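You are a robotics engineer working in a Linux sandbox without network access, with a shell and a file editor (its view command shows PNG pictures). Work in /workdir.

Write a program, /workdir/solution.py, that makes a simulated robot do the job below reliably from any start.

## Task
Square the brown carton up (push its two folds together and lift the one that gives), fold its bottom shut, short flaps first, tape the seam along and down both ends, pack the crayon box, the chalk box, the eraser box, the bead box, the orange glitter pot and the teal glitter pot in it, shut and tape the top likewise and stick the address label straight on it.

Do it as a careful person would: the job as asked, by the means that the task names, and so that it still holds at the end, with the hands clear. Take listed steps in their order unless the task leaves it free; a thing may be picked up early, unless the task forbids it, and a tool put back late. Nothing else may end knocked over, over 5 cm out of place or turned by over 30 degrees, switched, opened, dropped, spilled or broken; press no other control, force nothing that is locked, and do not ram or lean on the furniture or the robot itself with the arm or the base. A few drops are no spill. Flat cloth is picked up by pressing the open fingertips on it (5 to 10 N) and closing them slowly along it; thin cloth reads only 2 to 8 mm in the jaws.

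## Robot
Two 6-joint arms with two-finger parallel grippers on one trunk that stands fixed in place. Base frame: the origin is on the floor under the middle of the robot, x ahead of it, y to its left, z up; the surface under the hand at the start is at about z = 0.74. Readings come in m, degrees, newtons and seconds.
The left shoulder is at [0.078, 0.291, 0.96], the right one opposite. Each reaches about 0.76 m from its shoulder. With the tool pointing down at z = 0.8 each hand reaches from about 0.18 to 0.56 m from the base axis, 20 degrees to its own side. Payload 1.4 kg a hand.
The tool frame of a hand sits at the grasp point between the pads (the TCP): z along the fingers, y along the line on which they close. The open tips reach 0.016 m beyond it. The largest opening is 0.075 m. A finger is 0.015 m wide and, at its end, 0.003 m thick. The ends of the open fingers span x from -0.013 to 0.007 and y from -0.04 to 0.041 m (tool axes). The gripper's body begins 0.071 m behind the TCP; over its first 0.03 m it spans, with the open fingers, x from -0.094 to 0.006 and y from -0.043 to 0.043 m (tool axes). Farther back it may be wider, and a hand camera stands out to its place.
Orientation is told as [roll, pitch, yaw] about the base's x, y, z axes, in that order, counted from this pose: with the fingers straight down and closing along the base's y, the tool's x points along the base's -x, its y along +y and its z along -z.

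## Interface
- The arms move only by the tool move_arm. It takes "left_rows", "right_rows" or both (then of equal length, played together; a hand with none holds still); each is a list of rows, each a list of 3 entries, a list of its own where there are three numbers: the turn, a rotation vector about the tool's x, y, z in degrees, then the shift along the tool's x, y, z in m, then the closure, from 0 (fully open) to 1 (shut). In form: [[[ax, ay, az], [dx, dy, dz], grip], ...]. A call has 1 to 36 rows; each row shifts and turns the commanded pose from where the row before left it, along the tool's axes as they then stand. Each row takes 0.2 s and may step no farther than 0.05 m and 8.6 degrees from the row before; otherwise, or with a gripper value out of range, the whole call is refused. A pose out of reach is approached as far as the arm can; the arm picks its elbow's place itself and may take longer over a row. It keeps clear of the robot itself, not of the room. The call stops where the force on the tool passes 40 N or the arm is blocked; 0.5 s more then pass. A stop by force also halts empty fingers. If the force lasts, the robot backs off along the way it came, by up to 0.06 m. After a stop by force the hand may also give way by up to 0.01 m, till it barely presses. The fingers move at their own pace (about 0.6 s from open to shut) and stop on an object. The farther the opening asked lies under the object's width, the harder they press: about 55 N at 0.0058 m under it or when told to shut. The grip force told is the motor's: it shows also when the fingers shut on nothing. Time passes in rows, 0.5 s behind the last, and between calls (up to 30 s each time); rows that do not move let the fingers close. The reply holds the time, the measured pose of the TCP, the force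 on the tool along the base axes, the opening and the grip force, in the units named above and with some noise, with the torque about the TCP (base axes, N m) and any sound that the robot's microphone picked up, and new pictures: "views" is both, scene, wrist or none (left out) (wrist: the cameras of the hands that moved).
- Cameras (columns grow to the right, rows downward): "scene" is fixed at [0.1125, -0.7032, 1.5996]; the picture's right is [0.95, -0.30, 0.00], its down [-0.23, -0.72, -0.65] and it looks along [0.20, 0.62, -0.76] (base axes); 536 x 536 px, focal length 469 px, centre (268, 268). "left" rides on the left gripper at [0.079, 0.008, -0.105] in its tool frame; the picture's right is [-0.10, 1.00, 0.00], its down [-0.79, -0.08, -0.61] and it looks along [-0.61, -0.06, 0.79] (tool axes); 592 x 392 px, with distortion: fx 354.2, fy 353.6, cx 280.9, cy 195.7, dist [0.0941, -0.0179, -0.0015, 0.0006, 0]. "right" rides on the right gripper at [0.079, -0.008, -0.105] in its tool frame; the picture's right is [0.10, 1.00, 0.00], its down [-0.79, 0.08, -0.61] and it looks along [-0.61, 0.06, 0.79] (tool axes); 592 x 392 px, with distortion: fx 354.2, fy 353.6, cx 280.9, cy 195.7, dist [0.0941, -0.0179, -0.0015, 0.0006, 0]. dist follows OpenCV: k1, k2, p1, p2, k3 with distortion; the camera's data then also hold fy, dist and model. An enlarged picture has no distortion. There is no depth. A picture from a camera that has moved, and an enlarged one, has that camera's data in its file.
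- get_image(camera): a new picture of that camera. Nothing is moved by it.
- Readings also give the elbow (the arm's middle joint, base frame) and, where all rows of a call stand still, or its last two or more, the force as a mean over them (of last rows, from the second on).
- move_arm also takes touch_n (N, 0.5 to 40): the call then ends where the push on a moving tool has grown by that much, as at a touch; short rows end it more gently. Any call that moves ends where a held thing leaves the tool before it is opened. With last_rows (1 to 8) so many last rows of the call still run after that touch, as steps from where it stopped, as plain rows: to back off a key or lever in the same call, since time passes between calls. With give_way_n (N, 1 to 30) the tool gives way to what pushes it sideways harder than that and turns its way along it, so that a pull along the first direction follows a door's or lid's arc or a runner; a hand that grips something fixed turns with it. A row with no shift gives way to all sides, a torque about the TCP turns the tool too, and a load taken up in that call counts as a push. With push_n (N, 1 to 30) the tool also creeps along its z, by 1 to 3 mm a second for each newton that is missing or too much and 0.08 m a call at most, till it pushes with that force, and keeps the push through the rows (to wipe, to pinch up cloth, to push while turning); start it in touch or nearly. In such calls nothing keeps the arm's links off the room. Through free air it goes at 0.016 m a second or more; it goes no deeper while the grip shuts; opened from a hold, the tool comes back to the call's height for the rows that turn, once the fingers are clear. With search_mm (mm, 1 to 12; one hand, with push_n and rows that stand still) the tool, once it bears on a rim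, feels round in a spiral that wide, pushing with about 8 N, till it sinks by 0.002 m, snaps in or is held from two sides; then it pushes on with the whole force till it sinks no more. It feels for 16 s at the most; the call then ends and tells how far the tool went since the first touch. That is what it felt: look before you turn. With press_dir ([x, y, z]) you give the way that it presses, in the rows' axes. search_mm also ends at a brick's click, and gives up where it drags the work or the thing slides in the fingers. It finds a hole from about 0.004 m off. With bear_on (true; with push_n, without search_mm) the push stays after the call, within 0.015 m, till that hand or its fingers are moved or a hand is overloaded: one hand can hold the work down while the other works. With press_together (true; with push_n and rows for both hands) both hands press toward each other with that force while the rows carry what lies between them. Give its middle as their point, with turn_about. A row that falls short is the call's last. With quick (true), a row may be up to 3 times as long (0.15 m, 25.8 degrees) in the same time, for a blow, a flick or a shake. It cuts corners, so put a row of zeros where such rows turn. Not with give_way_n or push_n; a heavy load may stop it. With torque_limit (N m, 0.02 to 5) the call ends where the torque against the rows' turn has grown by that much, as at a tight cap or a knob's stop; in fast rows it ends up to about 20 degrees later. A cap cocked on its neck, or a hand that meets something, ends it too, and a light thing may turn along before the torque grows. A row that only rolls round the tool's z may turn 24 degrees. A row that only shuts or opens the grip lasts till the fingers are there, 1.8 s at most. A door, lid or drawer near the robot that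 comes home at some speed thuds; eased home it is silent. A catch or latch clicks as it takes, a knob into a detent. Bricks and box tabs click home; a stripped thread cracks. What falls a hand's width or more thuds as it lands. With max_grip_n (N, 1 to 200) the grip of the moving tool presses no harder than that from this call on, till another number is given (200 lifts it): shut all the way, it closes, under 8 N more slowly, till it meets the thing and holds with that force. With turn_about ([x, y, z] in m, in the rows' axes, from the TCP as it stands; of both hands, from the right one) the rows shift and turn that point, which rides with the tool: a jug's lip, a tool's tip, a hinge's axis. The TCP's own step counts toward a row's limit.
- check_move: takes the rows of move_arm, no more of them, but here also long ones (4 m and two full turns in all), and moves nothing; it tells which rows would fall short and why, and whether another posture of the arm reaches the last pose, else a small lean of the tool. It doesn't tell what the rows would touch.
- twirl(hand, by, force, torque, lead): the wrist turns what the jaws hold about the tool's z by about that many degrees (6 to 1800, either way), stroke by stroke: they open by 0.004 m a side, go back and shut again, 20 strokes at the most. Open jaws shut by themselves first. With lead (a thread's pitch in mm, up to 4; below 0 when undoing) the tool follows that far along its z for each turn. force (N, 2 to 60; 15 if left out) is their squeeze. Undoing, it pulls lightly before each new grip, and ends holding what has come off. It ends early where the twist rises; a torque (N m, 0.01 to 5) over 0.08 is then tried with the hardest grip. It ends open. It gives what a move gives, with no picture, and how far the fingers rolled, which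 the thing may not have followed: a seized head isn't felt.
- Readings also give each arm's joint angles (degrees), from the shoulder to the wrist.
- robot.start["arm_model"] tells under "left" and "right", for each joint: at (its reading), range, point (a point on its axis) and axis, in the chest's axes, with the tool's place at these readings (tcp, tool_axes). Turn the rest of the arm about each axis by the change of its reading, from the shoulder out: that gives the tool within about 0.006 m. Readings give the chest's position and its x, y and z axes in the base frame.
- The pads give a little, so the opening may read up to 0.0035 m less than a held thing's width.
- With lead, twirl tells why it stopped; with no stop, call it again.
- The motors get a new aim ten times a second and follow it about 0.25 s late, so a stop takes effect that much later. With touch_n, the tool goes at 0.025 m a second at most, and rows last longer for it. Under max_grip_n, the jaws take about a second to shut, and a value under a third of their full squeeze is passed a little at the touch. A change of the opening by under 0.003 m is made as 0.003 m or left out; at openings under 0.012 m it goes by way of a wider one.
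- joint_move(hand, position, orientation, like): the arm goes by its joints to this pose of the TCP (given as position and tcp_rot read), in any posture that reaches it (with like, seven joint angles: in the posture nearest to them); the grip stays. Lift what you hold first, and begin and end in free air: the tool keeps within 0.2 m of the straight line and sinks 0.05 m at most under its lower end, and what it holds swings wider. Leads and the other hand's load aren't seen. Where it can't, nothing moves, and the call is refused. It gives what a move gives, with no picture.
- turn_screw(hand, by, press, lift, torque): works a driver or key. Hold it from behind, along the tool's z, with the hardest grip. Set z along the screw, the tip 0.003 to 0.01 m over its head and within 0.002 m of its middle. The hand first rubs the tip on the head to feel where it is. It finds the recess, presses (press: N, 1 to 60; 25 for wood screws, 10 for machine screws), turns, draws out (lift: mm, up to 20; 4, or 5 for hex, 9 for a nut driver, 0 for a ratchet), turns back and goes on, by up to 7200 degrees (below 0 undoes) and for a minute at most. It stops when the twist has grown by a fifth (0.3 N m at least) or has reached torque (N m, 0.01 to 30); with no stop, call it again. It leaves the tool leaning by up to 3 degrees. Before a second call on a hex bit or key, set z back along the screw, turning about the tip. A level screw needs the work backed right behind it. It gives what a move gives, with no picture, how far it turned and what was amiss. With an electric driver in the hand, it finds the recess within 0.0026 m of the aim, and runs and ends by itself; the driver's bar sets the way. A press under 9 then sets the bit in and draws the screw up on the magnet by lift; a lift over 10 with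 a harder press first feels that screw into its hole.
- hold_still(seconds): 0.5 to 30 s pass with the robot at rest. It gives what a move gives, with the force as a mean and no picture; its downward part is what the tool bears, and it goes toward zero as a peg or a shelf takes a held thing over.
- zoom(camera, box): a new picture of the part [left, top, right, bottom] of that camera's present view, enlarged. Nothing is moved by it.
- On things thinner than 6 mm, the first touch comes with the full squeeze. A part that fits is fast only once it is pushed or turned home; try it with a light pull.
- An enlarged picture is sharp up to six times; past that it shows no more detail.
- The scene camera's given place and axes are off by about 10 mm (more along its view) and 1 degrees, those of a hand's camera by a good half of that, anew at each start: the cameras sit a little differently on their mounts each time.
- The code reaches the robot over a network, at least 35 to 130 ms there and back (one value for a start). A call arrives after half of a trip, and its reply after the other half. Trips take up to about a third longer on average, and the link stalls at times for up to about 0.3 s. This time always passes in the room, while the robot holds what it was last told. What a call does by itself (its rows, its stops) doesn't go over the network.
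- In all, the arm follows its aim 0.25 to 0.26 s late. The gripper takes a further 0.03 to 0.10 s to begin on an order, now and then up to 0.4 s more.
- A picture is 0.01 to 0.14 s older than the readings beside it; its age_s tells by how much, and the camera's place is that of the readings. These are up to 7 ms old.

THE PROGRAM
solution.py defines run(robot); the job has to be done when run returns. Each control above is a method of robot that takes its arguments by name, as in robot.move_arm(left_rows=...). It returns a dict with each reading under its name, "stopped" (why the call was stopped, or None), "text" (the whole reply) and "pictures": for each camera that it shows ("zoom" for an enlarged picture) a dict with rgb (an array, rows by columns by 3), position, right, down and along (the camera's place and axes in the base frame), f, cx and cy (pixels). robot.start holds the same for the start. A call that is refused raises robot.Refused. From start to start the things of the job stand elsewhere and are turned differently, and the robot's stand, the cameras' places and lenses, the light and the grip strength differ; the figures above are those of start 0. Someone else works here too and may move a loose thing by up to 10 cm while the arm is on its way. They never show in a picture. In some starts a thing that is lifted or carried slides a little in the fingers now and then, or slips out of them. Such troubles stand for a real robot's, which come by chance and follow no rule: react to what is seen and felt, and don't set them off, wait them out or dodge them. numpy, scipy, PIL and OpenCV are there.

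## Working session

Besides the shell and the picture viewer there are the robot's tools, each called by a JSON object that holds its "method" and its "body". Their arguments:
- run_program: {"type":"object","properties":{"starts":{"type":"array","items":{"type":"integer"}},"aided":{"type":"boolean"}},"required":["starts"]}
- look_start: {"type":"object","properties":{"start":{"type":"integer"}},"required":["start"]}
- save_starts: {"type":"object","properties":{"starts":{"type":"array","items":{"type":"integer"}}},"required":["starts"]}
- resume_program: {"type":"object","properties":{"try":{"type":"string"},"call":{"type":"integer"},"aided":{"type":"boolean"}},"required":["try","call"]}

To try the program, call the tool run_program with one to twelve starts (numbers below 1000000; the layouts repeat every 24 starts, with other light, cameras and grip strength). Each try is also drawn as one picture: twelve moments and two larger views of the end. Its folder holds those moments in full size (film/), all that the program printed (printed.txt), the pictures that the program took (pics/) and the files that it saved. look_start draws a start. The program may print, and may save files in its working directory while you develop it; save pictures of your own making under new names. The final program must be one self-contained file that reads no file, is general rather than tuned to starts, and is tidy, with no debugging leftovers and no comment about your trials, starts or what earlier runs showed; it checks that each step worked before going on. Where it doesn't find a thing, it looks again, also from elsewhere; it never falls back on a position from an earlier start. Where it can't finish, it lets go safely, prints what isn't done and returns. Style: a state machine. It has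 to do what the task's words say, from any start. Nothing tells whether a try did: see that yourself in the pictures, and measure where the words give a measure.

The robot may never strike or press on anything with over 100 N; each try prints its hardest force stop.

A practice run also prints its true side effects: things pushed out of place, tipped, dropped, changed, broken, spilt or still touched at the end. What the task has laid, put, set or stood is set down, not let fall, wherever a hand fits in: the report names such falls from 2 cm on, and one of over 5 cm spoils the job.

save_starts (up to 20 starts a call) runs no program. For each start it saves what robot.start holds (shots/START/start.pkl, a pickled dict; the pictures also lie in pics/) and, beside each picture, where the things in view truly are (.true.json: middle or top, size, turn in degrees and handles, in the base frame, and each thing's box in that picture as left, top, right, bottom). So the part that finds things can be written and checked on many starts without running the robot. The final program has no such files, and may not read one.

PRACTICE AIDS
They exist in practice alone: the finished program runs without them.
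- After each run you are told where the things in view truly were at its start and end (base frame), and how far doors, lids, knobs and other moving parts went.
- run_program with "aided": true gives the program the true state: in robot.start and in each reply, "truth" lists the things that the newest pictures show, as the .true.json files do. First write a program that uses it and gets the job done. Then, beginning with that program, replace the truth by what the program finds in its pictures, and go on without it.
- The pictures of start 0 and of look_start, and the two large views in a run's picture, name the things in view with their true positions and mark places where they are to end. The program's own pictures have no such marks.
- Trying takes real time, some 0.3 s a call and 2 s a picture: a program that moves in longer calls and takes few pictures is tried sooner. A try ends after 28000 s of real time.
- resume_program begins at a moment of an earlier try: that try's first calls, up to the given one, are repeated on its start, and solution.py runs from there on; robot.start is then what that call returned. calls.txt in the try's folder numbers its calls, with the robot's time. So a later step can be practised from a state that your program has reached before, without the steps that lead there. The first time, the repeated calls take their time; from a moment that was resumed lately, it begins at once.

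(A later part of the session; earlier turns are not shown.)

```bash
cd /workdir; R=$(dev/last.sh); cat $R/log.txt | cut -c1-250; python3 dev/mont.py tmp/z.png 4 0.7 $(ls $R/pics/*scene.png | sed -n '2p;6p;8p;9p;11p;13p;14p;15p')
```

```text
[ 0.    -0.5   -0.866] [ 0.     0.5   -0.866]
#1 t3.4  l p[0.396 0.344 0.79 ] e[2 5 9] r[ 1.2 -0.4 -0.8] F[0 1 1] w0.000 | r p[ 0.399 -0.081  0.788] e[5 0 7] r[-0.8 -0.8 -0.9] F[1 0 2] w0.000  
#2 t5.9  l p[0.398 0.344 0.771] e[ 4  5 35] r[ 0.8 -1.  -0.4] F[-2  0  1] w0.000 stopped in row 9 (left hand): the force on the tool changed by as much as was asked; the commanded pose now lies on the row's line, as far along as the tool got stopped 
#3 t7.2  l p[0.398 0.344 0.771] e[0 0 0] r[0. 0. 0.] F[-1 -1  0] w0.000  
#4 t10.3  r p[ 0.406 -0.079  0.761] e[12  2 25] r[-0.3 -1.9 -1. ] F[0 0 0] w0.000 stopped in row 12 (right hand): the force on the tool changed by as much as was asked; the commanded pose now lies on the row's line, as far along as the tool got stopp
#5 t11.6  r p[ 0.406 -0.079  0.761] e[0 0 0] r[0. 0. 0.] F[-1 -1  0] w0.000  
table 0.7566877311871623 0.7471090022603005
#6 t13.2  l p[0.388 0.323 0.765] e[-6  4 -7] r[ 0.4  1.4 -0.6] F[ 4  2 -2] w0.000 | r p[ 0.397 -0.064  0.761] e[ 3 -3  0] r[-0.2 -1.1 -0.1] F[-1  0 -1] w0.000  
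   carton   Kbf:0 Kw:178 Fbf:0 Ktf:0 lbf:0 lw:2 ltf:0 rw:2 rbf:-0 inside [0.357, 0.204, 0.818] -90.0
#7 t14.2  r p[ 0.394 -0.061  0.762] e[ 0 -5  0] r[-0.3 -0.6  0.1] F[-4 -3  1] w0.000  
   carton   Kbf:0 Kw:178 Fbf:0 Ktf:0 lbf:0 lw:2 ltf:0 rw:2 rbf:-0 inside [0.357, 0.204, 0.818] -90.0
#8 t15.3  r p[ 0.394 -0.056  0.764] e[ 0 -5  2] r[-0.1 -0.8  0.2] F[-5 -2  2] w0.000  
   carton   Kbf:0 Kw:178 Fbf:0 Ktf:0 lbf:0 lw:2 ltf:0 rw:2 rbf:-0 inside [0.357, 0.204, 0.818] -90.0
#9 t16.3  r p[ 0.392 -0.053  0.766] e[-2 -4 -6] r[-0.3  0.1  0.2] F[-3 -2  0] w0.000  
   carton 4  Kbf:0 Kw:178 Fbf:0 Ktf:0 lbf:0 lw:2 ltf:0 Ftf:0 rw:2 rbf:-0 inside [0.357, 0.204, 0.818] -90.0
#10 t17.3  r p[ 0.389 -0.053  0.768] e[ -5  -6 -13] r[-0.7  1.1  0.1] F[-2 -1 -2] w0.000  
   carton 8  Kbf:0 Kw:178 Fbf:0 Ktf:0 lbf:0 lw:2 ltf:0 Ftf:0 rw:2 rbf:-0 inside [0.357, 0.204, 0.818] -90.0
#11 t18.6  r p[ 0.386 -0.051  0.78 ] e[ -8  -7 -18] r[-1.   1.8  0.1] F[ 0  0 -3] w0.000  
   carton 15  Kbf:0 Kw:178 Fbf:0 Ktf:0 lbf:0 lw:2 ltf:0 Ftf:0 rw:2 rbf:-0 inside [0.357, 0.204, 0.818] -90.0
#12 t20.0  r p[ 0.388 -0.042  0.802] e[ -6  -6 -19] r[-0.8  1.9  0.3] F[ 0 -1 -2] w0.000  
   carton 25  Kbf:0 Kw:178 Fbf:0 Ktf:0 lbf:0 lw:2 ltf:0 Ftf:0 rw:2 rbf:-0 inside [0.357, 0.204, 0.818] -90.0
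#13 t21.6  r p[ 0.389 -0.013  0.829] e[ -6  -4 -17] r[-0.1  2.1  0.5] F[ 0 -1 -4] w0.000  
   carton 40  Kbf:0 Kw:178 Fbf:0 Ktf:0 lbf:0 lw:2 ltf:0 rw:2 rbf:-0 rtf:-0 inside [0.357, 0.204, 0.818] -90.0
#14 t23.5  r p[0.393 0.024 0.866] e[-1 -3 -8] r[0.5 0.9 0.6] F[-3 -2 -3] w0.000  
   carton 60  Kbf:0 Kw:178 Fbf:0 Ktf:0 lbf:0 lw:2 ltf:0 rw:2 rbf:-0 rtf:-0 inside [0.357, 0.204, 0.818] -90.0
#15 t25.3  r p[0.394 0.068 0.899] e[-1 -1  9] r[ 1.6 -0.8  0.7] F[-6 -5  0] w0.000  
   carton 80  Kbf:0 Kw:178 Fbf:0 Ktf:0 lbf:0 lw:2 ltf:0 Ftf:0 rw:2 rbf:-0 inside [0.357, 0.204, 0.818] -90.0
#16 t26.9  r p[0.394 0.102 0.901] e[ 0 -1 10] r[ 1.6 -0.7  0.7] F[-8 -7  0] w0.000  
   carton 95  Kbf:0 Kw:178 Fbf:0 Ktf:0 lbf:0 lw:2 ltf:0 Ftf:0 rw:2 rtf:-0 inside [0.357, 0.204, 0.818] -90.0
#17 t28.6  r p[0.396 0.135 0.894] e[ 2 -1 10] r[ 1.6 -0.6  0.7] F[-8 -7 -2] w0.000  
   carton 110  Kbf:0 Kw:178 Fbf:0 Ktf:0 lbf:0 lw:2 ltf:0 Ftf:0 inside [0.357, 0.204, 0.818] -90.0
#18 t30.3  r p[0.397 0.165 0.879] e[ 3 -1 11] r[ 1.5 -0.4  0.6] F[-9 -9 -1] w0.000  
   carton 125  Kbf:0 Kw:178 Fbf:0 Ktf:0 lbf:0 lw:2 ltf:0 Ftf:0 inside [0.357, 0.204, 0.818] -90.0
#19 t34.1  r p[0.392 0.011 0.878] e[ -2  -1 -14] r[-2.4  2.1 -0.8] F[ 7  4 -1] w0.000  
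   carton released  Kbf:0 Kw:178 Fbf:0 Ktf:0 lbf:0 lw:2 ltf:0 Ftf:0 rw:2 rtf:-0 inside [0.357, 0.204, 0.818] -90.0
#20 t40.6  r p[0.392 0.01  0.879] e[ -2  -1 -13] r[-2.2  2.  -0.7] F[6 4 0] w0.000  
   carton wait  Kbf:0 Kw:178 Fbf:0 Ktf:0 lbf:0 lw:2 ltf:0 Ftf:0 rw:2 rtf:-0 inside [0.357, 0.204, 0.818] -90.0
#21 t47.1  r p[0.392 0.01  0.879] e[ -2  -1 -13] r[-2.2  2.  -0.7] F[6 3 0] w0.000  
   carton wait  Kbf:0 Kw:178 Fbf:0 Ktf:0 lbf:0 lw:2 ltf:0 Ftf:0 rw:2 rtf:-0 inside [0.357, 0.204, 0.818] -90.0
#22 t53.5  r p[0.392 0.009 0.88 ] e[ -2  -2 -12] r[-2.2  2.  -0.7] F[6 3 0] w0.000  
   carton wait  Kbf:0 Kw:178 Fbf:0 Ktf:0 lbf:0 lw:2 ltf:0 Ftf:0 rw:2 rtf:-0 inside [0.357, 0.204, 0.818] -90.0
```

View /workdir/tmp/z.png

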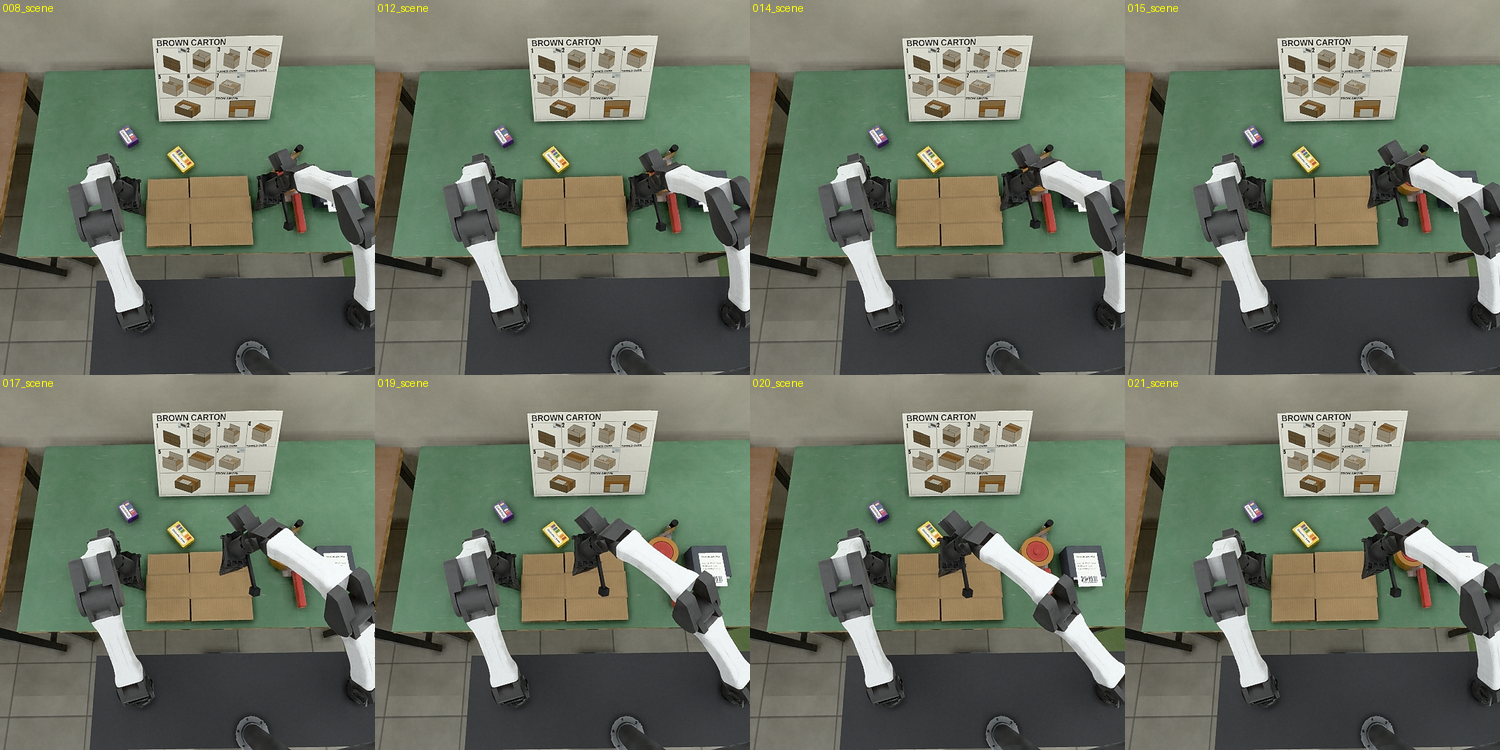

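```bash
cd /workdir
cat > dev/e4.py << 'EOF'
import pickle
def run(robot):
    d=Dev(robot)
    T=d.truth
    c=np.array(T['brown carton inside']['top']); yaw=T['brown carton inside']['yaw']
    Rc=rot(Z,yaw); mid=c+Rc@vec(.075,.04,0); mid[2]=.75
    rng=np.random.default_rng(int(c[0]*1000))
    data=[]
    park={'left':(vec(.2,.6,.97),DOWN),'right':(vec(.2,-.6,.97),DOWN)}
    d.move(left=[park['left']],right=[park['right']])
    d.zoom_at(mid,.25); d.look('scene')
    for h in HANDS:
        n=0
        while n<36:
            R=rot(Z,rng.uniform(-150,150))@rot(Y,rng.uniform(-85,35))@rot(X,rng.uniform(-40,40))@DOWN@rot(Z,rng.uniform(-180,180))
            along=R@unit(vec(-.61,-.06*SIDE[h],.79)); down=R@vec(-.79,-.08*SIDE[h],-.61)
            if along[2]>-.6: continue
            p=mid-unit(along-.15*down)*rng.uniform(.33,.48)-R@vec(.079,.008*SIDE[h],-.105)
            q,m=inverse(h,p,R)
            if m<6 or not(.2<p[0]<.58) or p[2]<.87 or abs(q[4]-90)>65: continue
            S=d.sample(h,[(p,R)],.04,8)
            Q=np.array([inverse(h,a,b)[0] for a,b,_ in S])
            if len(S)>24 or min(inverse(h,a,b)[1] for a,b,_ in S)<3 or (len(Q)>1 and np.abs(np.diff(Q,axis=0)).max()>25): continue
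            if min((a+b@vec(*k))[2] for a,b,_ in S for k in [(.09,0,-.11),(-.1,0,-.08),(0,0,-.2)])<.87: continue
            if max((a+b@vec(*k))[0] for a,b,_ in S for k in [(.09,0,-.11),(-.1,0,-.08),(0,0,-.2)])>.62: continue
            prev=inverse(h,*d.aim[h])[0]
            r=d.move(**{h:[(p,R),(p,R),(p,R)]},views='wrist',quiet=True); n+=1
            data.append(dict(h=h,cmd=(p,R),Q=Q,prev=prev,r={k:v for k,v in r.items() if k not in('pictures','truth')},pic=r['pictures'][h],truth=r['truth']))
        d.move(**{h:[(vec(.35,.3*SIDE[h],.98),DOWN),park[h]]})
    pickle.dump(dict(data=data,truth=T),open('cal.pkl','wb'))
EOF
dev/build.sh src/kin.py dev/devlib.py dev/e4.py
```

```text
(no output)
```

{"method": "run_program", "body": {"starts": [12,14,20], "aided": true}}

```text
start 12: the program ran to its end; ended at 212 s after 77 calls; force stops 0; side effects: none; picture: runs/007_start12/film.png
truly, at the start (base frame, m): brown carton middle [0.397, 0.204, 0.742], turned -90.0 degrees; crayon box middle [0.587, 0.189, 0.75], turned 38.0 degrees; brown carton inside top [0.357, 0.204, 0.818], turned -90.0 degrees; chalk box middle [0.353, 0.5, 0.752], turned 122.0 degrees; eraser box middle [0.683, 0.383, 0.754], turned 34.0 degrees; bead box middle [0.46, 0.548, 0.755], turned -141.0 degrees; orange glitter pot middle [0.454, 0.361, 0.761], turned 73.0 degrees; teal glitter pot middle [0.462, 0.461, 0.761], turned 142.0 degrees; address label middle [0.425, -0.325, 0.815], turned -90.0 degrees; brown carton back bottom flap middle [0.314, 0.054, 0.751], turned to 0.0 degrees (shut 90.0, open 0.0); brown carton back wall middle [0.398, 0.054, 0.751], turned to 178.0 degrees (shut 90.0, open 0.0); brown carton front bottom flap middle [0.313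, 0.204, 0.742], turned to 0.0 degrees (shut 90.0, open 0.0); brown carton back top flap middle [0.482, 0.055, 0.751], turned to 0.0 degrees (shut 90.0, open 0.0); brown carton left bottom flap middle [0.317, 0.234, 0.748], turned to 0.0 degrees (shut 90.0, open 0.0); brown carton left wall middle [0.397, 0.234, 0.748], turned to 2.0 degrees (shut 90.0, open 0.0); red tape gun middle [0.464, -0.186, 0.769], turned 2.0 degrees
truly, at the end (base frame, m): brown carton middle [0.397, 0.204, 0.742], turned -90.0 degrees; crayon box middle [0.587, 0.189, 0.75], turned 38.0 degrees; brown carton inside top [0.357, 0.204, 0.818], turned -90.0 degrees; chalk box middle [0.353, 0.5, 0.752], turned 122.0 degrees; eraser box middle [0.683, 0.383, 0.754], turned 34.0 degrees; bead box middle [0.46, 0.548, 0.755], turned -141.0 degrees; orange glitter pot middle [0.454, 0.361, 0.761], turned 73.0 degrees; teal glitter pot middle [0.462, 0.461, 0.761], turned 142.0 degrees; address label middle [0.425, -0.325, 0.815], turned -90.0 degrees; label feeder middle [0.451, -0.325, 0.777], turned -90.0 degrees; brown carton left bottom flap middle [0.317, 0.234, 0.748], turned to 0.0 degrees (shut 90.0, open 0.0)
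truly, parts that move: brown carton back bottom flap turns from 90 (shut) to 0 (open) degrees: 0 at the start, 0 to 0 on the way, 0 at the end; brown carton back wall turns from 90 (shut) to 0 (open) degrees: 178 at the start, 178 to 178 on the way, 178 at the end; brown carton front bottom flap turns from 90 (shut) to 0 (open) degrees: 0 at the start, 0 to 0 on the way, 0 at the end; brown carton back top flap turns from 90 (shut) to 0 (open) degrees: 0 at the start, 0 to 0 on the way, 0 at the end; brown carton left bottom flap turns from 90 (shut) to 0 (open) degrees: 0 at the start, 0 to 0 on the way, 0 at the end; brown carton left wall turns from 90 (shut) to 0 (open) degrees: 2 at the start, 2 to 2 on the way, 2 at the end; brown carton front top flap turns from 90 (shut) to 0 (open) degrees: 0 at the start, 0 to 0 on the way, 0 at the end; brown carton left top flap turns from 90 (shut) to 0 (open) degrees: 0 at the start, 0 to 0 on the way, 0 at the end

start 14: the program ran to its end; ended at 236 s after 77 calls; force stops 0; side effects: none; picture: runs/007_start14/film.png
truly, at the start (base frame, m): brown carton middle [0.458, 0.111, 0.742], turned -97.0 degrees; crayon box middle [0.397, 0.357, 0.75], turned -139.0 degrees; brown carton inside top [0.419, 0.116, 0.818], turned -97.0 degrees; chalk box middle [0.515, 0.395, 0.752], turned -133.0 degrees; eraser box middle [0.652, 0.281, 0.754], turned -88.0 degrees; bead box middle [0.668, 0.488, 0.755], turned 157.0 degrees; orange glitter pot middle [0.612, 0.379, 0.761], turned -89.0 degrees; teal glitter pot middle [0.458, 0.507, 0.761], turned 27.0 degrees; address label middle [0.58, -0.406, 0.815], turned -89.0 degrees; brown carton back bottom flap middle [0.357, -0.027, 0.751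], turned to 0.0 degrees (shut 90.0, open 0.0); brown carton back wall middle [0.44, -0.037, 0.751], turned to 178.0 degrees (shut 90.0, open 0.0); brown carton front bottom flap middle [0.375, 0.122, 0.742], turned to 0.0 degrees (shut 90.0, open 0.0); brown carton left bottom flap middle [0.383, 0.151, 0.748], turned to 0.0 degrees (shut 90.0, open 0.0); brown carton left wall middle [0.462, 0.141, 0.748], turned to 2.0 degrees (shut 90.0, open 0.0); brown carton back top flap middle [0.523, -0.048, 0.751], turned to 0.0 degrees (shut 90.0, open 0.0); brown carton front top flap middle [0.542, 0.101, 0.742], turned to 0.0 degrees (shut 90.0, open 0.0)
truly, at the end (base frame, m): brown carton middle [0.458, 0.111, 0.742], turned -97.0 degrees; crayon box middle [0.397, 0.357, 0.75], turned -139.0 degrees; brown carton inside top [0.419, 0.116, 0.818], turned -97.0 degrees; chalk box middle [0.515, 0.395, 0.752], turned -133.0 degrees; eraser box middle [0.652, 0.281, 0.754], turned -88.0 degrees; bead box middle [0.668, 0.488, 0.755], turned 157.0 degrees; orange glitter pot middle [0.612, 0.379, 0.761], turned -89.0 degrees; teal glitter pot middle [0.458, 0.507, 0.761], turned 27.0 degrees; address label middle [0.58, -0.406, 0.815], turned -89.0 degrees
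truly, parts that move: brown carton back bottom flap turns from 90 (shut) to 0 (open) degrees: 0 at the start, 0 to 0 on the way, 0 at the end; brown carton back wall turns from 90 (shut) to 0 (open) degrees: 178 at the start, 178 to 178 on the way, 178 at the end; brown carton front bottom flap turns from 90 (shut) to 0 (open) degrees: 0 at the start, 0 to 0 on the way, 0 at the end; brown carton left bottom flap turns from 90 (shut) to 0 (open) degrees: 0 at the start, 0 to 0 on the way, 0 at the end; brown carton left wall turns from 90 (shut) to 0 (open) degrees: 2 at the start, 2 to 2 on the way, 2 at the end; brown carton back top flap turns from 90 (shut) to 0 (open) degrees: 0 at the start, 0 to 0 on the way, 0 at the end; brown carton front top flap turns from 90 (shut) to 0 (open) degrees: 0 at the start, 0 to 0 on the way, 0 at the end; brown carton left top flap turns from 90 (shut) to 0 (open) degrees: 0 at the start, 0 to 0 on the way, 0 at the end

start 20: the program ran to its end; ended at 213 s after 77 calls; force stops 0; side effects: none; picture: runs/007_start20/film.png
truly, at the start (base frame, m): brown carton middle [0.449, 0.183, 0.742], turned -94.0 degrees; crayon box middle [0.656, 0.129, 0.75], turned -149.0 degrees; brown carton inside top [0.41, 0.186, 0.818], turned -94.0 degrees; chalk box middle [0.447, 0.497, 0.752], turned 168.0 degrees; eraser box middle [0.711, 0.475, 0.754], turned 12.0 degrees; bead box middle [0.717, 0.337, 0.755], turned -44.0 degrees; orange glitter pot middle [0.597, 0.428, 0.761], turned 89.0 degrees; teal glitter pot middle [0.428, 0.37, 0.761], turned -137.0 degrees; address label middle [0.55, -0.353, 0.815], turned -74.0 degrees; brown carton back bottom flap middle [0.355, 0.039, 0.751],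 turned to 0.0 degrees (shut 90.0, open 0.0); brown carton back wall middle [0.439, 0.033, 0.751], turned to 178.0 degrees (shut 90.0, open 0.0); brown carton front bottom flap middle [0.366, 0.189, 0.742], turned to 0.0 degrees (shut 90.0, open 0.0); brown carton left bottom flap middle [0.372, 0.219, 0.748], turned to 0.0 degrees (shut 90.0, open 0.0); brown carton back top flap middle [0.522, 0.028, 0.751], turned to 0.0 degrees (shut 90.0, open 0.0); brown carton left wall middle [0.451, 0.213, 0.748], turned to 2.0 degrees (shut 90.0, open 0.0); red tape gun middle [0.478, -0.164, 0.769], turned 2.0 degrees
truly, at the end (base frame, m): brown carton middle [0.449, 0.183, 0.742], turned -94.0 degrees; crayon box middle [0.656, 0.129, 0.75], turned -149.0 degrees; brown carton inside top [0.41, 0.186, 0.818], turned -94.0 degrees; chalk box middle [0.447, 0.497, 0.752], turned 168.0 degrees; eraser box middle [0.711, 0.475, 0.754], turned 12.0 degrees; bead box middle [0.717, 0.337, 0.755], turned -44.0 degrees; orange glitter pot middle [0.597, 0.428, 0.761], turned 89.0 degrees; teal glitter pot middle [0.428, 0.37, 0.761], turned -137.0 degrees; address label middle [0.55, -0.353, 0.815], turned -74.0 degrees; red tape gun middle [0.478, -0.164, 0.769], turned 2.0 degrees; brown carton right wall middle [0.437, 0.003, 0.744], turned to 2.0 degrees (shut 90.0, open 0.0); brown carton back wall middle [0.439, 0.033, 0.751], turned to 178.0 degrees (shut 90.0, open 0.0); brown carton right top flap middle [0.516, -0.002, 0.744], turned to -0.0 degrees (shut 90.0, open 0.0); brown carton back top flap middle [0.522, 0.028, 0.751], turned to 0.0 degrees (shut 90.0, open 0.0); brown carton back bottom flap middle [0.355, 0.039, 0.751], turned to 0.0 degrees (shut 90.0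, open 0.0); brown carton front top flap middle [0.533, 0.177, 0.742], turned to 0.0 degrees (shut 90.0, open 0.0)
truly, parts that move: brown carton back bottom flap turns from 90 (shut) to 0 (open) degrees: 0 at the start, 0 to 0 on the way, 0 at the end; brown carton back wall turns from 90 (shut) to 0 (open) degrees: 178 at the start, 178 to 178 on the way, 178 at the end; brown carton front bottom flap turns from 90 (shut) to 0 (open) degrees: 0 at the start, 0 to 0 on the way, 0 at the end; brown carton left bottom flap turns from 90 (shut) to 0 (open) degrees: 0 at the start, 0 to 0 on the way, 0 at the end; brown carton back top flap turns from 90 (shut) to 0 (open) degrees: 0 at the start, 0 to 0 on the way, 0 at the end; brown carton left wall turns from 90 (shut) to 0 (open) degrees: 2 at the start, 2 to 2 on the way, 2 at the end; brown carton left top flap turns from 90 (shut) to 0 (open) degrees: 0 at the start, 0 to 0 on the way, 0 at the end; brown carton front top flap turns from 90 (shut) to 0 (open) degrees: 0 at the start, 0 to 0 on the way, 0 at the end
```

```bash
cd /workdir; for R in $(dev/last.sh 3); do ls $R; cut -c1-220 $R/log.txt; done; R=$(dev/last.sh 3|head -1); python3 dev/mont.py tmp/z.png 3 0.9 $R/pics/*zoom.png $(ls $R/pics/*_left.png | sed -n '3p;6p;12p')  $(ls $R/pics/*_right.png | sed -n '3p;16p')
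```

```text
cal.pkl
calls.txt
film
film.png
log.txt
pics
printed.txt
solution.py
#1 t3.8  l p[0.2   0.604 0.96 ] e[ -1   4 -10] r[-0.6  1.2 -0.7] F[ 0  2 -2] w0.075 | r p[ 0.197 -0.6    0.97 ] e[-3  0  0] r[-1.6  0.  -1.2] F[-2  5 -3] w0.075  
#40 t116.7  l p[0.198 0.592 0.973] e[-2 -8  3] r[-0.1 -0.4  1.9] F[-2 -4 -3] w0.075  
#47 t133.5  r p[0.258 0.115 0.929] e[ 1 -6  7] r[0.2 2.9 1.5] F[ 2 -8  0] w0.075  right hand out of reach, approached as far as the arm can: row 4 (row 4: the arm would meet the robot's body; short by 0.009 m and 1.0 deg
#77 t211.8  r p[ 0.211 -0.603  0.98 ] e[11 -3 10] r[-1.5  1.5 -0.7] F[-2  6 -2] w0.075  
cal.pkl
calls.txt
film
film.png
log.txt
pics
printed.txt
solution.py
#1 t3.6  l p[0.196 0.593 0.974] e[-4 -7  4] r[0.1 1.  0.6] F[-2 -4 -2] w0.075 | r p[ 0.198 -0.603  0.971] e[-2 -3  1] r[-1.8 -0.3 -1.8] F[-2  4 -3] w0.075  
#40 t122.9  l p[0.197 0.596 0.969] e[-4 -4 -1] r[1.3 0.2 1.5] F[-3 -4 -2] w0.075  
#77 t235.9  r p[ 0.2   -0.595  0.972] e[0 5 2] r[-1.1  0.  -1.7] F[-2  4 -3] w0.075  
cal.pkl
calls.txt
film
film.png
log.txt
pics
printed.txt
solution.py
#1 t3.8  l p[0.197 0.592 0.969] e[-3 -8 -1] r[-0.9  0.2  0.4] F[-3 -6 -2] w0.075 | r p[ 0.199 -0.601  0.971] e[-1 -1  1] r[-1.8 -0.2 -1.4] F[-2  4 -2] w0.075  
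#40 t108.2  l p[0.202 0.597 0.971] e[ 2 -3  1] r[ 0.4 -0.8  1.6] F[-2 -5 -2] w0.075  
  !! IK  right 4 21 (array([  5.239,  46.81 ,  48.549, 101.682,  58.51 ,  43.064]), np.float64(-13.681870465616))
#77 t212.9  r p[ 0.46  -0.073  1.015] e[260 527  45] r[ 36.5  43.3 -63.7] F[-8  1 -1] w0.075  right hand out of reach, approached as far as the arm can: row 2 (row 2: joint 4 at its end (1 is at the shoulder); short by 0
```

View /workdir/tmp/z.png

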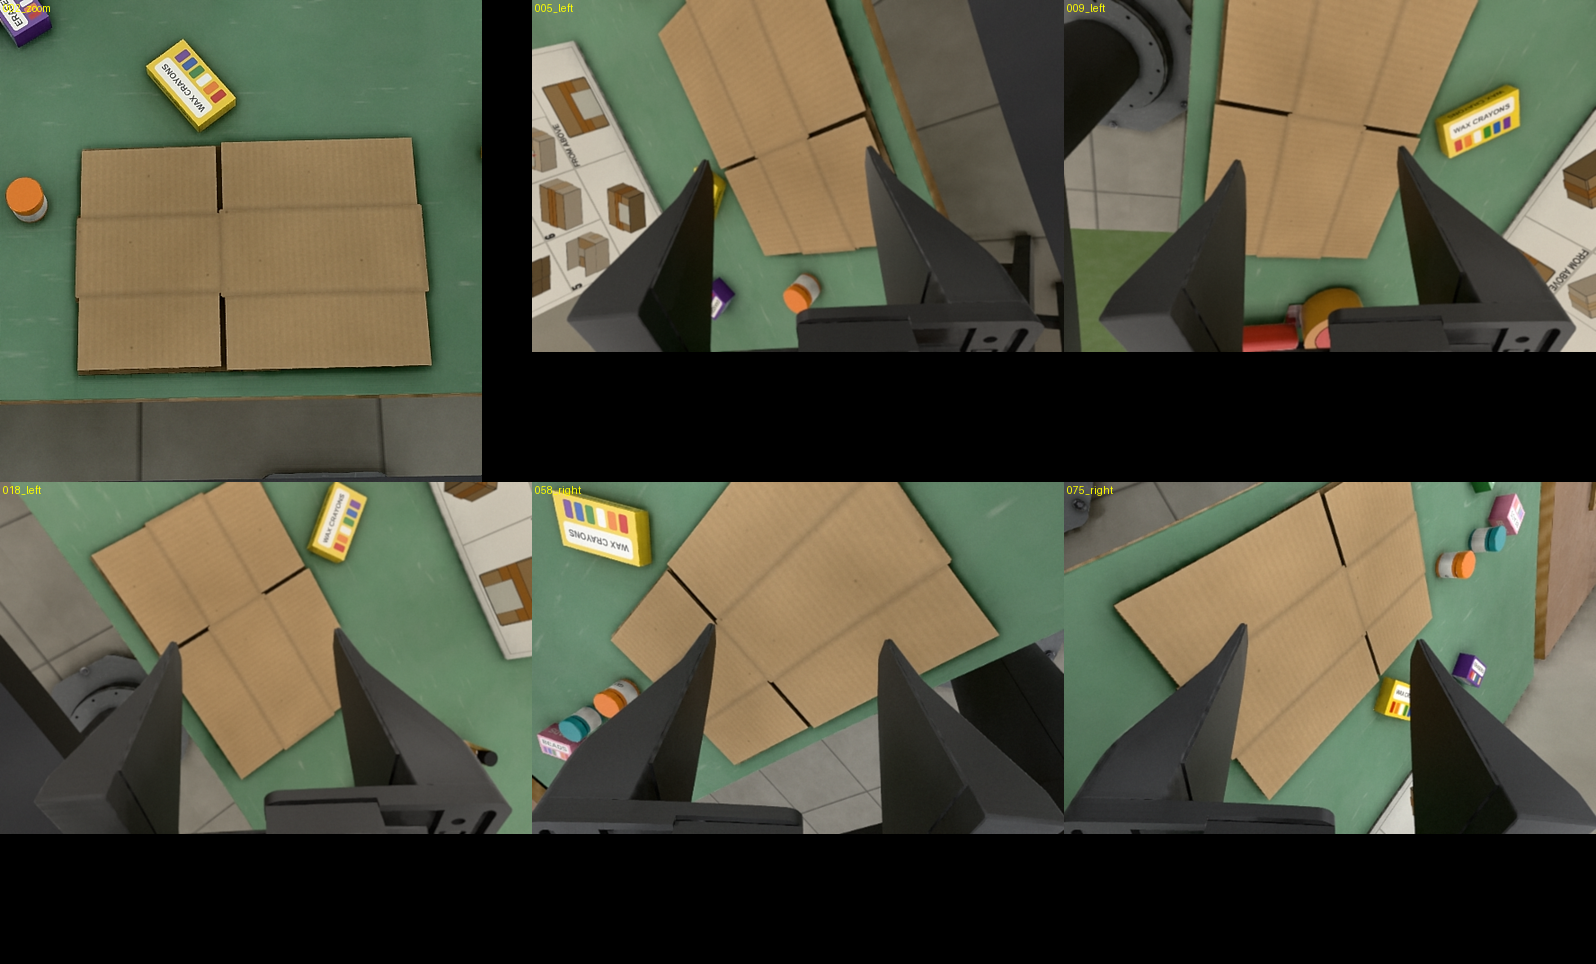

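```bash
cd /workdir; cat > src/cam.py << 'EOF'
import cv2
from scipy.optimize import least_squares
from kin import *


class Camera:
    """A picture with the place and the lens of the camera that took it."""

    def __init__(self, picture):
        self.rgb = np.asarray(picture["rgb"])
        self.p = np.array(picture["position"], float)
        axes = np.column_stack([picture["right"], picture["down"], picture["along"]])
        self.R = Rotation.from_matrix(axes).as_matrix()
        self.f = vec(picture["f"], picture.get("fy", picture["f"]))
        self.c = vec(picture["cx"], picture["cy"]) - 0.5
        self.dist = np.array(picture.get("dist", np.zeros(5)), float)

    def placed(self, p, R):
        other = object.__new__(Camera)
        other.__dict__.update(self.__dict__, p=p, R=R)
        return other

    def bend(self, n):
        k1, k2, p1, p2, k3 = self.dist
        x, y = n[..., 0], n[..., 1]
        r2 = np.minimum(x * x + y * y, 2.0)
        k = 1 + r2 * (k1 + r2 * (k2 + r2 * k3))
        return np.stack([x * k + 2 * p1 * x * y + p2 * (r2 + 2 * x * x),
                         y * k + p1 * (r2 + 2 * y * y) + 2 * p2 * x * y], -1)

    def project(self, points):
        local = (np.asarray(points, float) - self.p) @ self.R
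        return self.bend(local[..., :2] / np.maximum(local[..., 2:], 1e-3)) * self.f + self.c

    def rays(self, pixels):
        goal = (np.asarray(pixels, float) - self.c) / self.f
        n = goal.copy()
        for _ in range(6):
            n += goal - self.bend(n)
        return np.concatenate([n, np.ones_like(n[..., :1])], -1) @ self.R.T

    def on_level(self, pixels, z):
        d = self.rays(pixels)
        return self.p + d * ((z - self.p[2]) / d[..., 2:])

    def shows(self, pixels, border=2):
        h, w = self.rgb.shape[:2]
        u, v = pixels[..., 0], pixels[..., 1]
        return (u > border) & (u < w - 1 - border) & (v > border) & (v < h - 1 - border)

    def sample(self, pixels, image=None):
        image = self.rgb if image is None else image
        px = np.clip(pixels, -1e4, 1e4).astype(np.float32)
        grid = px if px.ndim == 3 else px[None]
        out = cv2.remap(image.astype(np.float32), grid[..., 0], grid[..., 1], cv2.INTER_LINEAR,
                        borderMode=cv2.BORDER_REPLICATE)
        return out if px.ndim == 3 else out[0]
EOF
cat > dev/fitcal.py << 'EOF'
import sys,pickle,json; sys.path.insert(0,'/workdir/src')
from cam import *
from PIL import Image
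np.set_printoptions(precision=3,suppress=True,linewidth=200)
# segments (a, b, outward) in the flat's frame
def model(G):
    e,ws,wl,sl,sr=G
    zA,zD=.747,.7523
    S=[]
    for s in (1,-1):
        S+=[((-.172,s*ws,zA),(-.040,s*ws,zD),(0,s,0),0),((-.02,s*wl,zD),(.172,s*wl,zD),(0,s,0),0),
            ((-e,s*.052,zA),(-e,s*.11,zA),(-1,0,0),0),((e,s*.054,zD),(e,s*.114,zD),(1,0,0),0),
            ((sl,s*.052,zD),(sl,s*.11,zD),(1,0,0),1),((sr,s*.054,zD),(sr,s*.114,zD),(-1,0,0),1)]
    S+=[((-.18,-.036,zA),(-.18,.036,zA),(-1,0,0),0),((.18,-.04,zD),(.18,.04,zD),(1,0,0),0)]
    P=[];O=[];K=[];I=[]
    for i,(a,b,o,k) in enumerate(S):
        n=16 if abs(a[0]-b[0])>.1 else 8
        P+=list(np.linspace(a,b,n));O+=[o]*n;K+=[k]*n;I+=[i]*n
    return np.array(P),np.array(O,float),np.array(K),np.array(I)
G0=(.177,.117,.122,-.033,-.027)
def search(cam,P,O,K,reach):
    T=np.cross(O,Z); uv=cam.project(P); t=cam.project(P+T*1e-3)-uv; n=np.c_[-t[:,1],t[:,0]]; n/=np.linalg.norm(n,axis=1)[:,None]
    n*=np.sign(((cam.project(P+O*1e-3)-uv)*n).sum(1))[:,None]
    s=np.arange(-reach-8,reach+8.01,.5)
    px=uv[:,None]+s[None,:,None]*n[:,None]
    c=cam.sample(px,cv2.GaussianBlur(cam.rgb.astype(np.float32),(0,0),.7))
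    R,G,B=c[...,0],c[...,1],c[...,2]
    card=(R>G*1.08)&(G>B*1.1)&(R>110); green=(G>R*1.1)&(G>B*1.03)
    g=(R[:,15:-17]-R[:,17:-15])
    ok=card[:,10:-22]&card[:,2:-30]&np.where(K[:,None]==0,green[:,30:-2]|green[:,24:-8],R[:,18:-14]<.6*R[:,10:-22])&cam.shows(px[:,16:-16],8)
    sc=np.where(ok,g,0); j=sc.argmax(1); i=np.arange(len(j)); good=(sc[i,j]>8)&(j>0)&(j<g.shape[1]-1)
    j=np.clip(j,1,g.shape[1]-2); a,b,cc=g[i,j-1],g[i,j],g[i,j+1]
    off=s[16:-16][j]+.5*np.clip(.5*(a-cc)/(a-2*b+cc-1e-9),-1,1)
    return good,uv+off[:,None]*n,n
def fit(cam,W,G=G0):
    P,O,K,I=model(G); P=P@W[1].T+W[0]; O=O@W[1].T
    x=np.zeros(6)
    def mk(x): return cam.placed(cam.p+x[:3]/1000,from_rotvec(x[3:])@cam.R)
    for reach in (45,25,12,6,3,3):
        good,m,n=search(mk(x),P,O,K,reach)
        if reach>7: good&=K==0
        def res(x): return np.r_[((mk(x).project(P[good])-m[good])*n[good]).sum(1),x[:3]/(6 if reach>7 else 60),x[3:]/(3 if reach>7 else 30)]
        sol=least_squares(res,x,loss='soft_l1',f_scale=max(reach/8,.4)); x=sol.x
    cov=np.linalg.inv(sol.jac.T@sol.jac)
    return mk(x),x,good,m,n,sol.fun[:-6],np.sqrt(np.diag(cov))
def world(T):
    a=np.array(T['brown carton']['centre']); ax=np.array(T['brown carton back wall']['pivot'])-a
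    yaw=np.degrees(np.arctan2(ax[1],ax[0])); Rw=rot(Z,yaw); mid=a+Rw@vec(.075,0,0); mid[2]=0
    return mid,Rw
if __name__=='__main__':
  for run in sys.argv[1:]:
    D=pickle.load(open(run+'/cal.pkl','rb')); W=world(D['truth'])
    out=[];byseg={}
    for k,e in enumerate(D['data']):
        cam=Camera(e['pic']); c2,x,good,m,n,r,sd=fit(cam,W)
        I=model(G0)[3]
        for i in set(I[good]): byseg.setdefault(i,[]).append(np.median(r[I[good]==i]))
        e2={a:b for a,b in e.items() if a not in('pic','truth')}; e2['cam']=cam.placed(cam.p,cam.R); e2['cam'].rgb=None
        e2.update(x=x,good=good,m=m,n=n,sd=sd,rms=np.median(np.abs(r))); out.append(e2)
        if k%9==0: print(e['h'],x,good.sum(),'%.2f'%e2['rms'],sd)
    print({int(i):round(float(np.median(v)),2) for i,v in sorted(byseg.items())})
    pickle.dump((out,W),open(run+'/fit.pkl','wb'))
EOF
python3 dev/fitcal.py $(dev/last.sh 3)
```

```text
left [  2.966 -10.57    1.75    2.25    0.47   -0.524] 89 0.24 [3.786 1.894 1.189 0.231 0.491 0.169]
left [ 1.726  8.638  7.61   2.231 -1.666  0.55 ] 114 0.23 [0.962 1.094 1.8   0.204 0.205 0.099]
left [-3.975  2.59   4.672  1.244  1.155 -1.578] 124 0.29 [1.172 1.027 1.908 0.205 0.223 0.095]
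left [-5.875 -0.659  8.168  2.066  0.746 -1.391] 105 0.31 [1.74  0.972 0.914 0.157 0.245 0.137]
right [21.434 -3.281  9.983 -6.068 -1.192  4.255] 96 0.18 [1.227 1.245 1.723 0.157 0.237 0.151]
right [19.723 13.978  7.651 -6.315 -0.93   4.638] 113 0.35 [1.813 1.567 1.074 0.24  0.264 0.102]
right [14.922 15.677 10.576 -7.036 -1.943  3.856] 124 0.33 [1.793 1.885 1.541 0.248 0.251 0.118]
right [21.386  8.215  5.063 -3.982 -0.916  4.902] 118 0.32 [2.651 1.288 1.138 0.193 0.324 0.173]
{0: -0.3, 1: 0.21, 2: 0.16, 3: 0.04, 4: -0.29, 5: -0.42, 6: -0.55, 7: 0.27, 8: 0.13, 9: 0.12, 10: -0.22, 11: -0.45, 12: 0.09, 13: -0.57}
left [-0.637  7.003  0.66   0.171  1.515  1.67 ] 91 0.22 [2.473 0.967 1.226 0.169 0.317 0.173]
left [0.214 2.078 2.419 1.53  1.675 2.021] 97 0.21 [0.804 0.732 0.755 0.105 0.139 0.112]
left [3.53  1.253 0.772 1.697 2.387 1.932] 103 0.20 [2.578 1.662 2.166 0.192 0.382 0.124]
left [ 1.286  4.592  3.696  1.237 -0.728  0.927] 100 0.17 [1.089 0.916 1.356 0.143 0.223 0.097]
right [ 2.895  6.914 -0.837 -0.908  1.168 -0.895] 112 0.12 [2.02  1.404 0.853 0.183 0.284 0.082]
right [ 7.643  7.14  -0.322 -0.738  1.599 -0.654] 87 0.17 [3.396 1.924 0.523 0.307 0.487 0.117]
right [ 2.592  4.219  7.274 -0.245  1.399 -0.056] 136 0.19 [1.379 0.574 0.991 0.111 0.201 0.111]
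right [-2.041  3.257 -4.32  -1.015  0.989 -1.535] 120 0.22 [0.796 1.307 1.076 0.155 0.152 0.118]
{0: -0.24, 1: 0.16, 2: 0.14, 3: 0.01, 4: -0.18, 5: -0.27, 6: -0.52, 7: 0.23, 8: 0.08, 9: 0.05, 10: -0.17, 11: -0.31, 12: 0.04, 13: -0.47}
left [-2.397 -8.808  8.978  1.358  2.649  4.488] 116 0.29 [1.964 1.176 1.639 0.194 0.246 0.155]
left [-11.351   0.342  -2.089   0.341   0.905   4.591] 102 0.18 [2.247 1.195 1.599 0.181 0.309 0.128]
left [-10.815  -0.464   2.55    1.039   2.597   4.339] 92 0.23 [2.051 0.879 0.804 0.14  0.274 0.159]
left [10.513 -2.328  0.217  2.328  1.179  4.34 ] 118 0.26 [1.911 1.978 1.621 0.212 0.278 0.135]
right [ 5.737 -4.43  -8.351 -2.423 -2.568  2.197] 94 0.23 [2.521 1.42  1.096 0.184 0.289 0.144]
right [ -5.568   4.684 -12.863  -2.764  -2.753   1.755] 99 0.22 [1.489 0.737 0.982 0.126 0.269 0.082]
right [ 6.563  6.157 -3.208 -1.929 -2.687  2.284] 118 0.32 [2.382 1.511 1.424 0.202 0.283 0.184]
right [-4.468 15.307  1.852 -2.583 -1.665  2.082] 99 0.53 [2.429 1.449 1.014 0.269 0.351 0.152]
{0: -0.19, 1: 0.17, 2: 0.12, 3: 0.06, 4: -0.32, 5: -0.38, 6: -0.38, 7: 0.24, 8: 0.03, 9: 0.05, 10: -0.3, 11: -0.5, 12: 0.09, 13: -0.49}
```

```bash
cd /workdir; cat > dev/fitkin.py << 'EOF'
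import sys,pickle; sys.path.insert(0,'/workdir/src'); sys.path.insert(0,'/workdir/dev')
from fitcal import *
runs=sys.argv[1:]
def grav(h,q):
    p,R,P,A=forward(h,q)
    # point masses: (link index, mass, com)
    M=[(1,1.47,(P[1]+P[2])/2),(2,.98,(P[2]+P[3])/2),(3,.47,P[3]*.3+P[4]*.7),(4,.4,p-.15*R[:,2]-.044*R[:,0]),(5,.6,p-.09*R[:,2]-.044*R[:,0])]
    return np.array([sum(np.cross(c-P[j],-9.81*m*Z)@A[j] for i,m,c in M if i>=j) for j in range(6)])
def prep(run,h):
    out,W=pickle.load(open(run+'/fit.pkl','rb'))
    E=[e for e in out if e['h']==h and e['good'].sum()>60 and e['rms']<.5]
    for e in E:
        p,R=np.array(e['r'][h+'_position']),rpy_to_matrix(e['r'][h+'_tcp_rot'])
        q=np.delete(e['r'][h+'_joint angles'],2); e['q']=q
        e['fk']=forward(h,q); e['tau']=grav(h,q)
        e['qc']=inverse(h,*e['cmd'])[0]
        Q=np.vstack([e['prev'],e['Q']]); dq=np.diff(Q,axis=0)
        e['dir']=np.tanh(dq[-5:].sum(0)/.5)
        e['mount']=(R.T@(e['cam'].p-p),R.T@e['cam'].R); e['pR']=(p,R)
    return E,W
def solve(E,W,h,parts):
    sizes=dict(off=6,mount=6,base=6,flex=6,play=6,dirn=6,geom=5,lens=3,stiff=6,sin=12,link=12)
    idx={};n=0
    for k in parts: idx[k]=slice(n,n+sizes[k]); n+=sizes[k]
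    def get(x,k): return x[idx[k]] if k in idx else np.zeros(sizes[k])
    def cam(x,e):
        dq=get(x,'off')+get(x,'flex')*e['tau']+get(x,'play')*np.tanh(e['tau']/.05)+get(x,'dirn')*e['dir']+get(x,'stiff')*(e['qc']-e['q'])
        dq=dq+get(x,'sin')[:6]*np.sin(np.radians(e['q']))+get(x,'sin')[6:]*np.cos(np.radians(e['q']))
        p,R,P,A=forward(h,e['q']+dq)
        L=get(x,'link'); p=p+(L[:6]/1000)@A+sum(L[6+j]/1000*unit(P[j+1]-P[j]) for j in range(5))
        b=get(x,'base'); Rb=from_rotvec(b[3:]); p=P[0]+Rb@(p-P[0])+b[:3]/1000; R=Rb@R
        m=get(x,'mount')
        p0,R0=e['fk'][:2]
        c=e['cam'].placed(p+R@(R0.T@(e['cam'].p-p0)+m[:3]/1000),R@from_rotvec(m[3:])@R0.T@e['cam'].R)
        l=get(x,'lens'); c.f=c.f*(1+l[0]/100); c.c=c.c+l[1:]
        return c,p,R
    def res(x):
        P=model(np.array(G0)+get(x,'geom')/1000)[0]@W[1].T+W[0]
        return np.concatenate([((cam(x,e)[0].project(P[e['good']][::2])-e['m'][e['good']][::2])*e['n'][e['good']][::2]).sum(1) for e in E]+[x*.2])
    s=least_squares(res,np.zeros(n),loss='soft_l1',f_scale=.7,max_nfev=25)
    r=s.fun[:-n]
    print(h,parts,'med %.2f p90 %.2f'%(np.median(np.abs(r)),np.percentile(np.abs(r),90)))
    return s.x,idx,cam
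if __name__=='__main__':
  for run in runs:
    for h in HANDS:
        E,W=prep(run,h)
        for parts in (['off','mount','geom'],['off','mount','geom','base'],['off','mount','geom','flex','play'],['off','mount','geom','dirn'],['off','mount','geom','base','flex','play','dirn','lens','stiff']):
            x,idx,cam=solve(E,W,h,parts)
        for k in idx: print('    ',k,x[idx[k]].round(2))
EOF
time python3 dev/fitkin.py runs/007_start12
```

```text
left ['off', 'mount', 'geom'] med 1.23 p90 3.48
left ['off', 'mount', 'geom', 'base'] med 0.61 p90 1.69
left ['off', 'mount', 'geom', 'flex', 'play'] med 0.62 p90 2.08
left ['off', 'mount', 'geom', 'dirn'] med 0.78 p90 2.55
left ['off', 'mount', 'geom', 'base', 'flex', 'play', 'dirn', 'lens', 'stiff'] med 0.23 p90 0.68
     off [ 0.2   0.15  0.08  0.88  1.76 -0.82]
     mount [ 8.21 -1.87 -4.79 -0.07  0.42 -0.38]
     geom [-0.61  0.38 -0.64  0.42 -0.54]
     base [ 8.59 -3.62 -1.23 -0.11 -1.2  -0.18]
     flex [-0.    0.05  0.1   0.19  0.76 -0.  ]
     play [0.   0.2  0.08 0.12 0.06 0.  ]
     dirn [-0.13 -0.06 -0.   -0.01  0.01 -0.16]
     lens [-0.22 -0.54 -0.29]
     stiff [-0.08 -0.01 -0.01 -0.07 -0.1   0.07]
right ['off', 'mount', 'geom'] med 0.76 p90 2.10
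right ['off', 'mount', 'geom', 'base'] med 0.58 p90 1.43
right ['off', 'mount', 'geom', 'flex', 'play'] med 0.66 p90 1.73
right ['off', 'mount', 'geom', 'dirn'] med 0.64 p90 1.93
right ['off', 'mount', 'geom', 'base', 'flex', 'play', 'dirn', 'lens', 'stiff'] med 0.32 p90 0.85
     off [ 0.08  0.51  0.39  1.36  1.38 -7.99]
     mount [1.65 0.06 4.68 0.36 0.13 2.62]
     geom [-0.83  0.19 -0.78 -0.04 -0.78]
     base [ 8.17  5.47  3.25 -0.13 -1.42  0.05]
     flex [ 0.    0.02 -0.03  0.36  0.55  0.  ]
     play [0.   0.51 0.39 0.05 0.1  0.  ]
     dirn [-0.07  0.04 -0.08 -0.08  0.13 -0.02]
     lens [-0.    1.21 -0.38]
     stiff [-0.22 -0.1  -0.06 -0.09 -0.18 -0.09]
real	0m42.336s
user	0m57.590s
sys	0m0.183s
```

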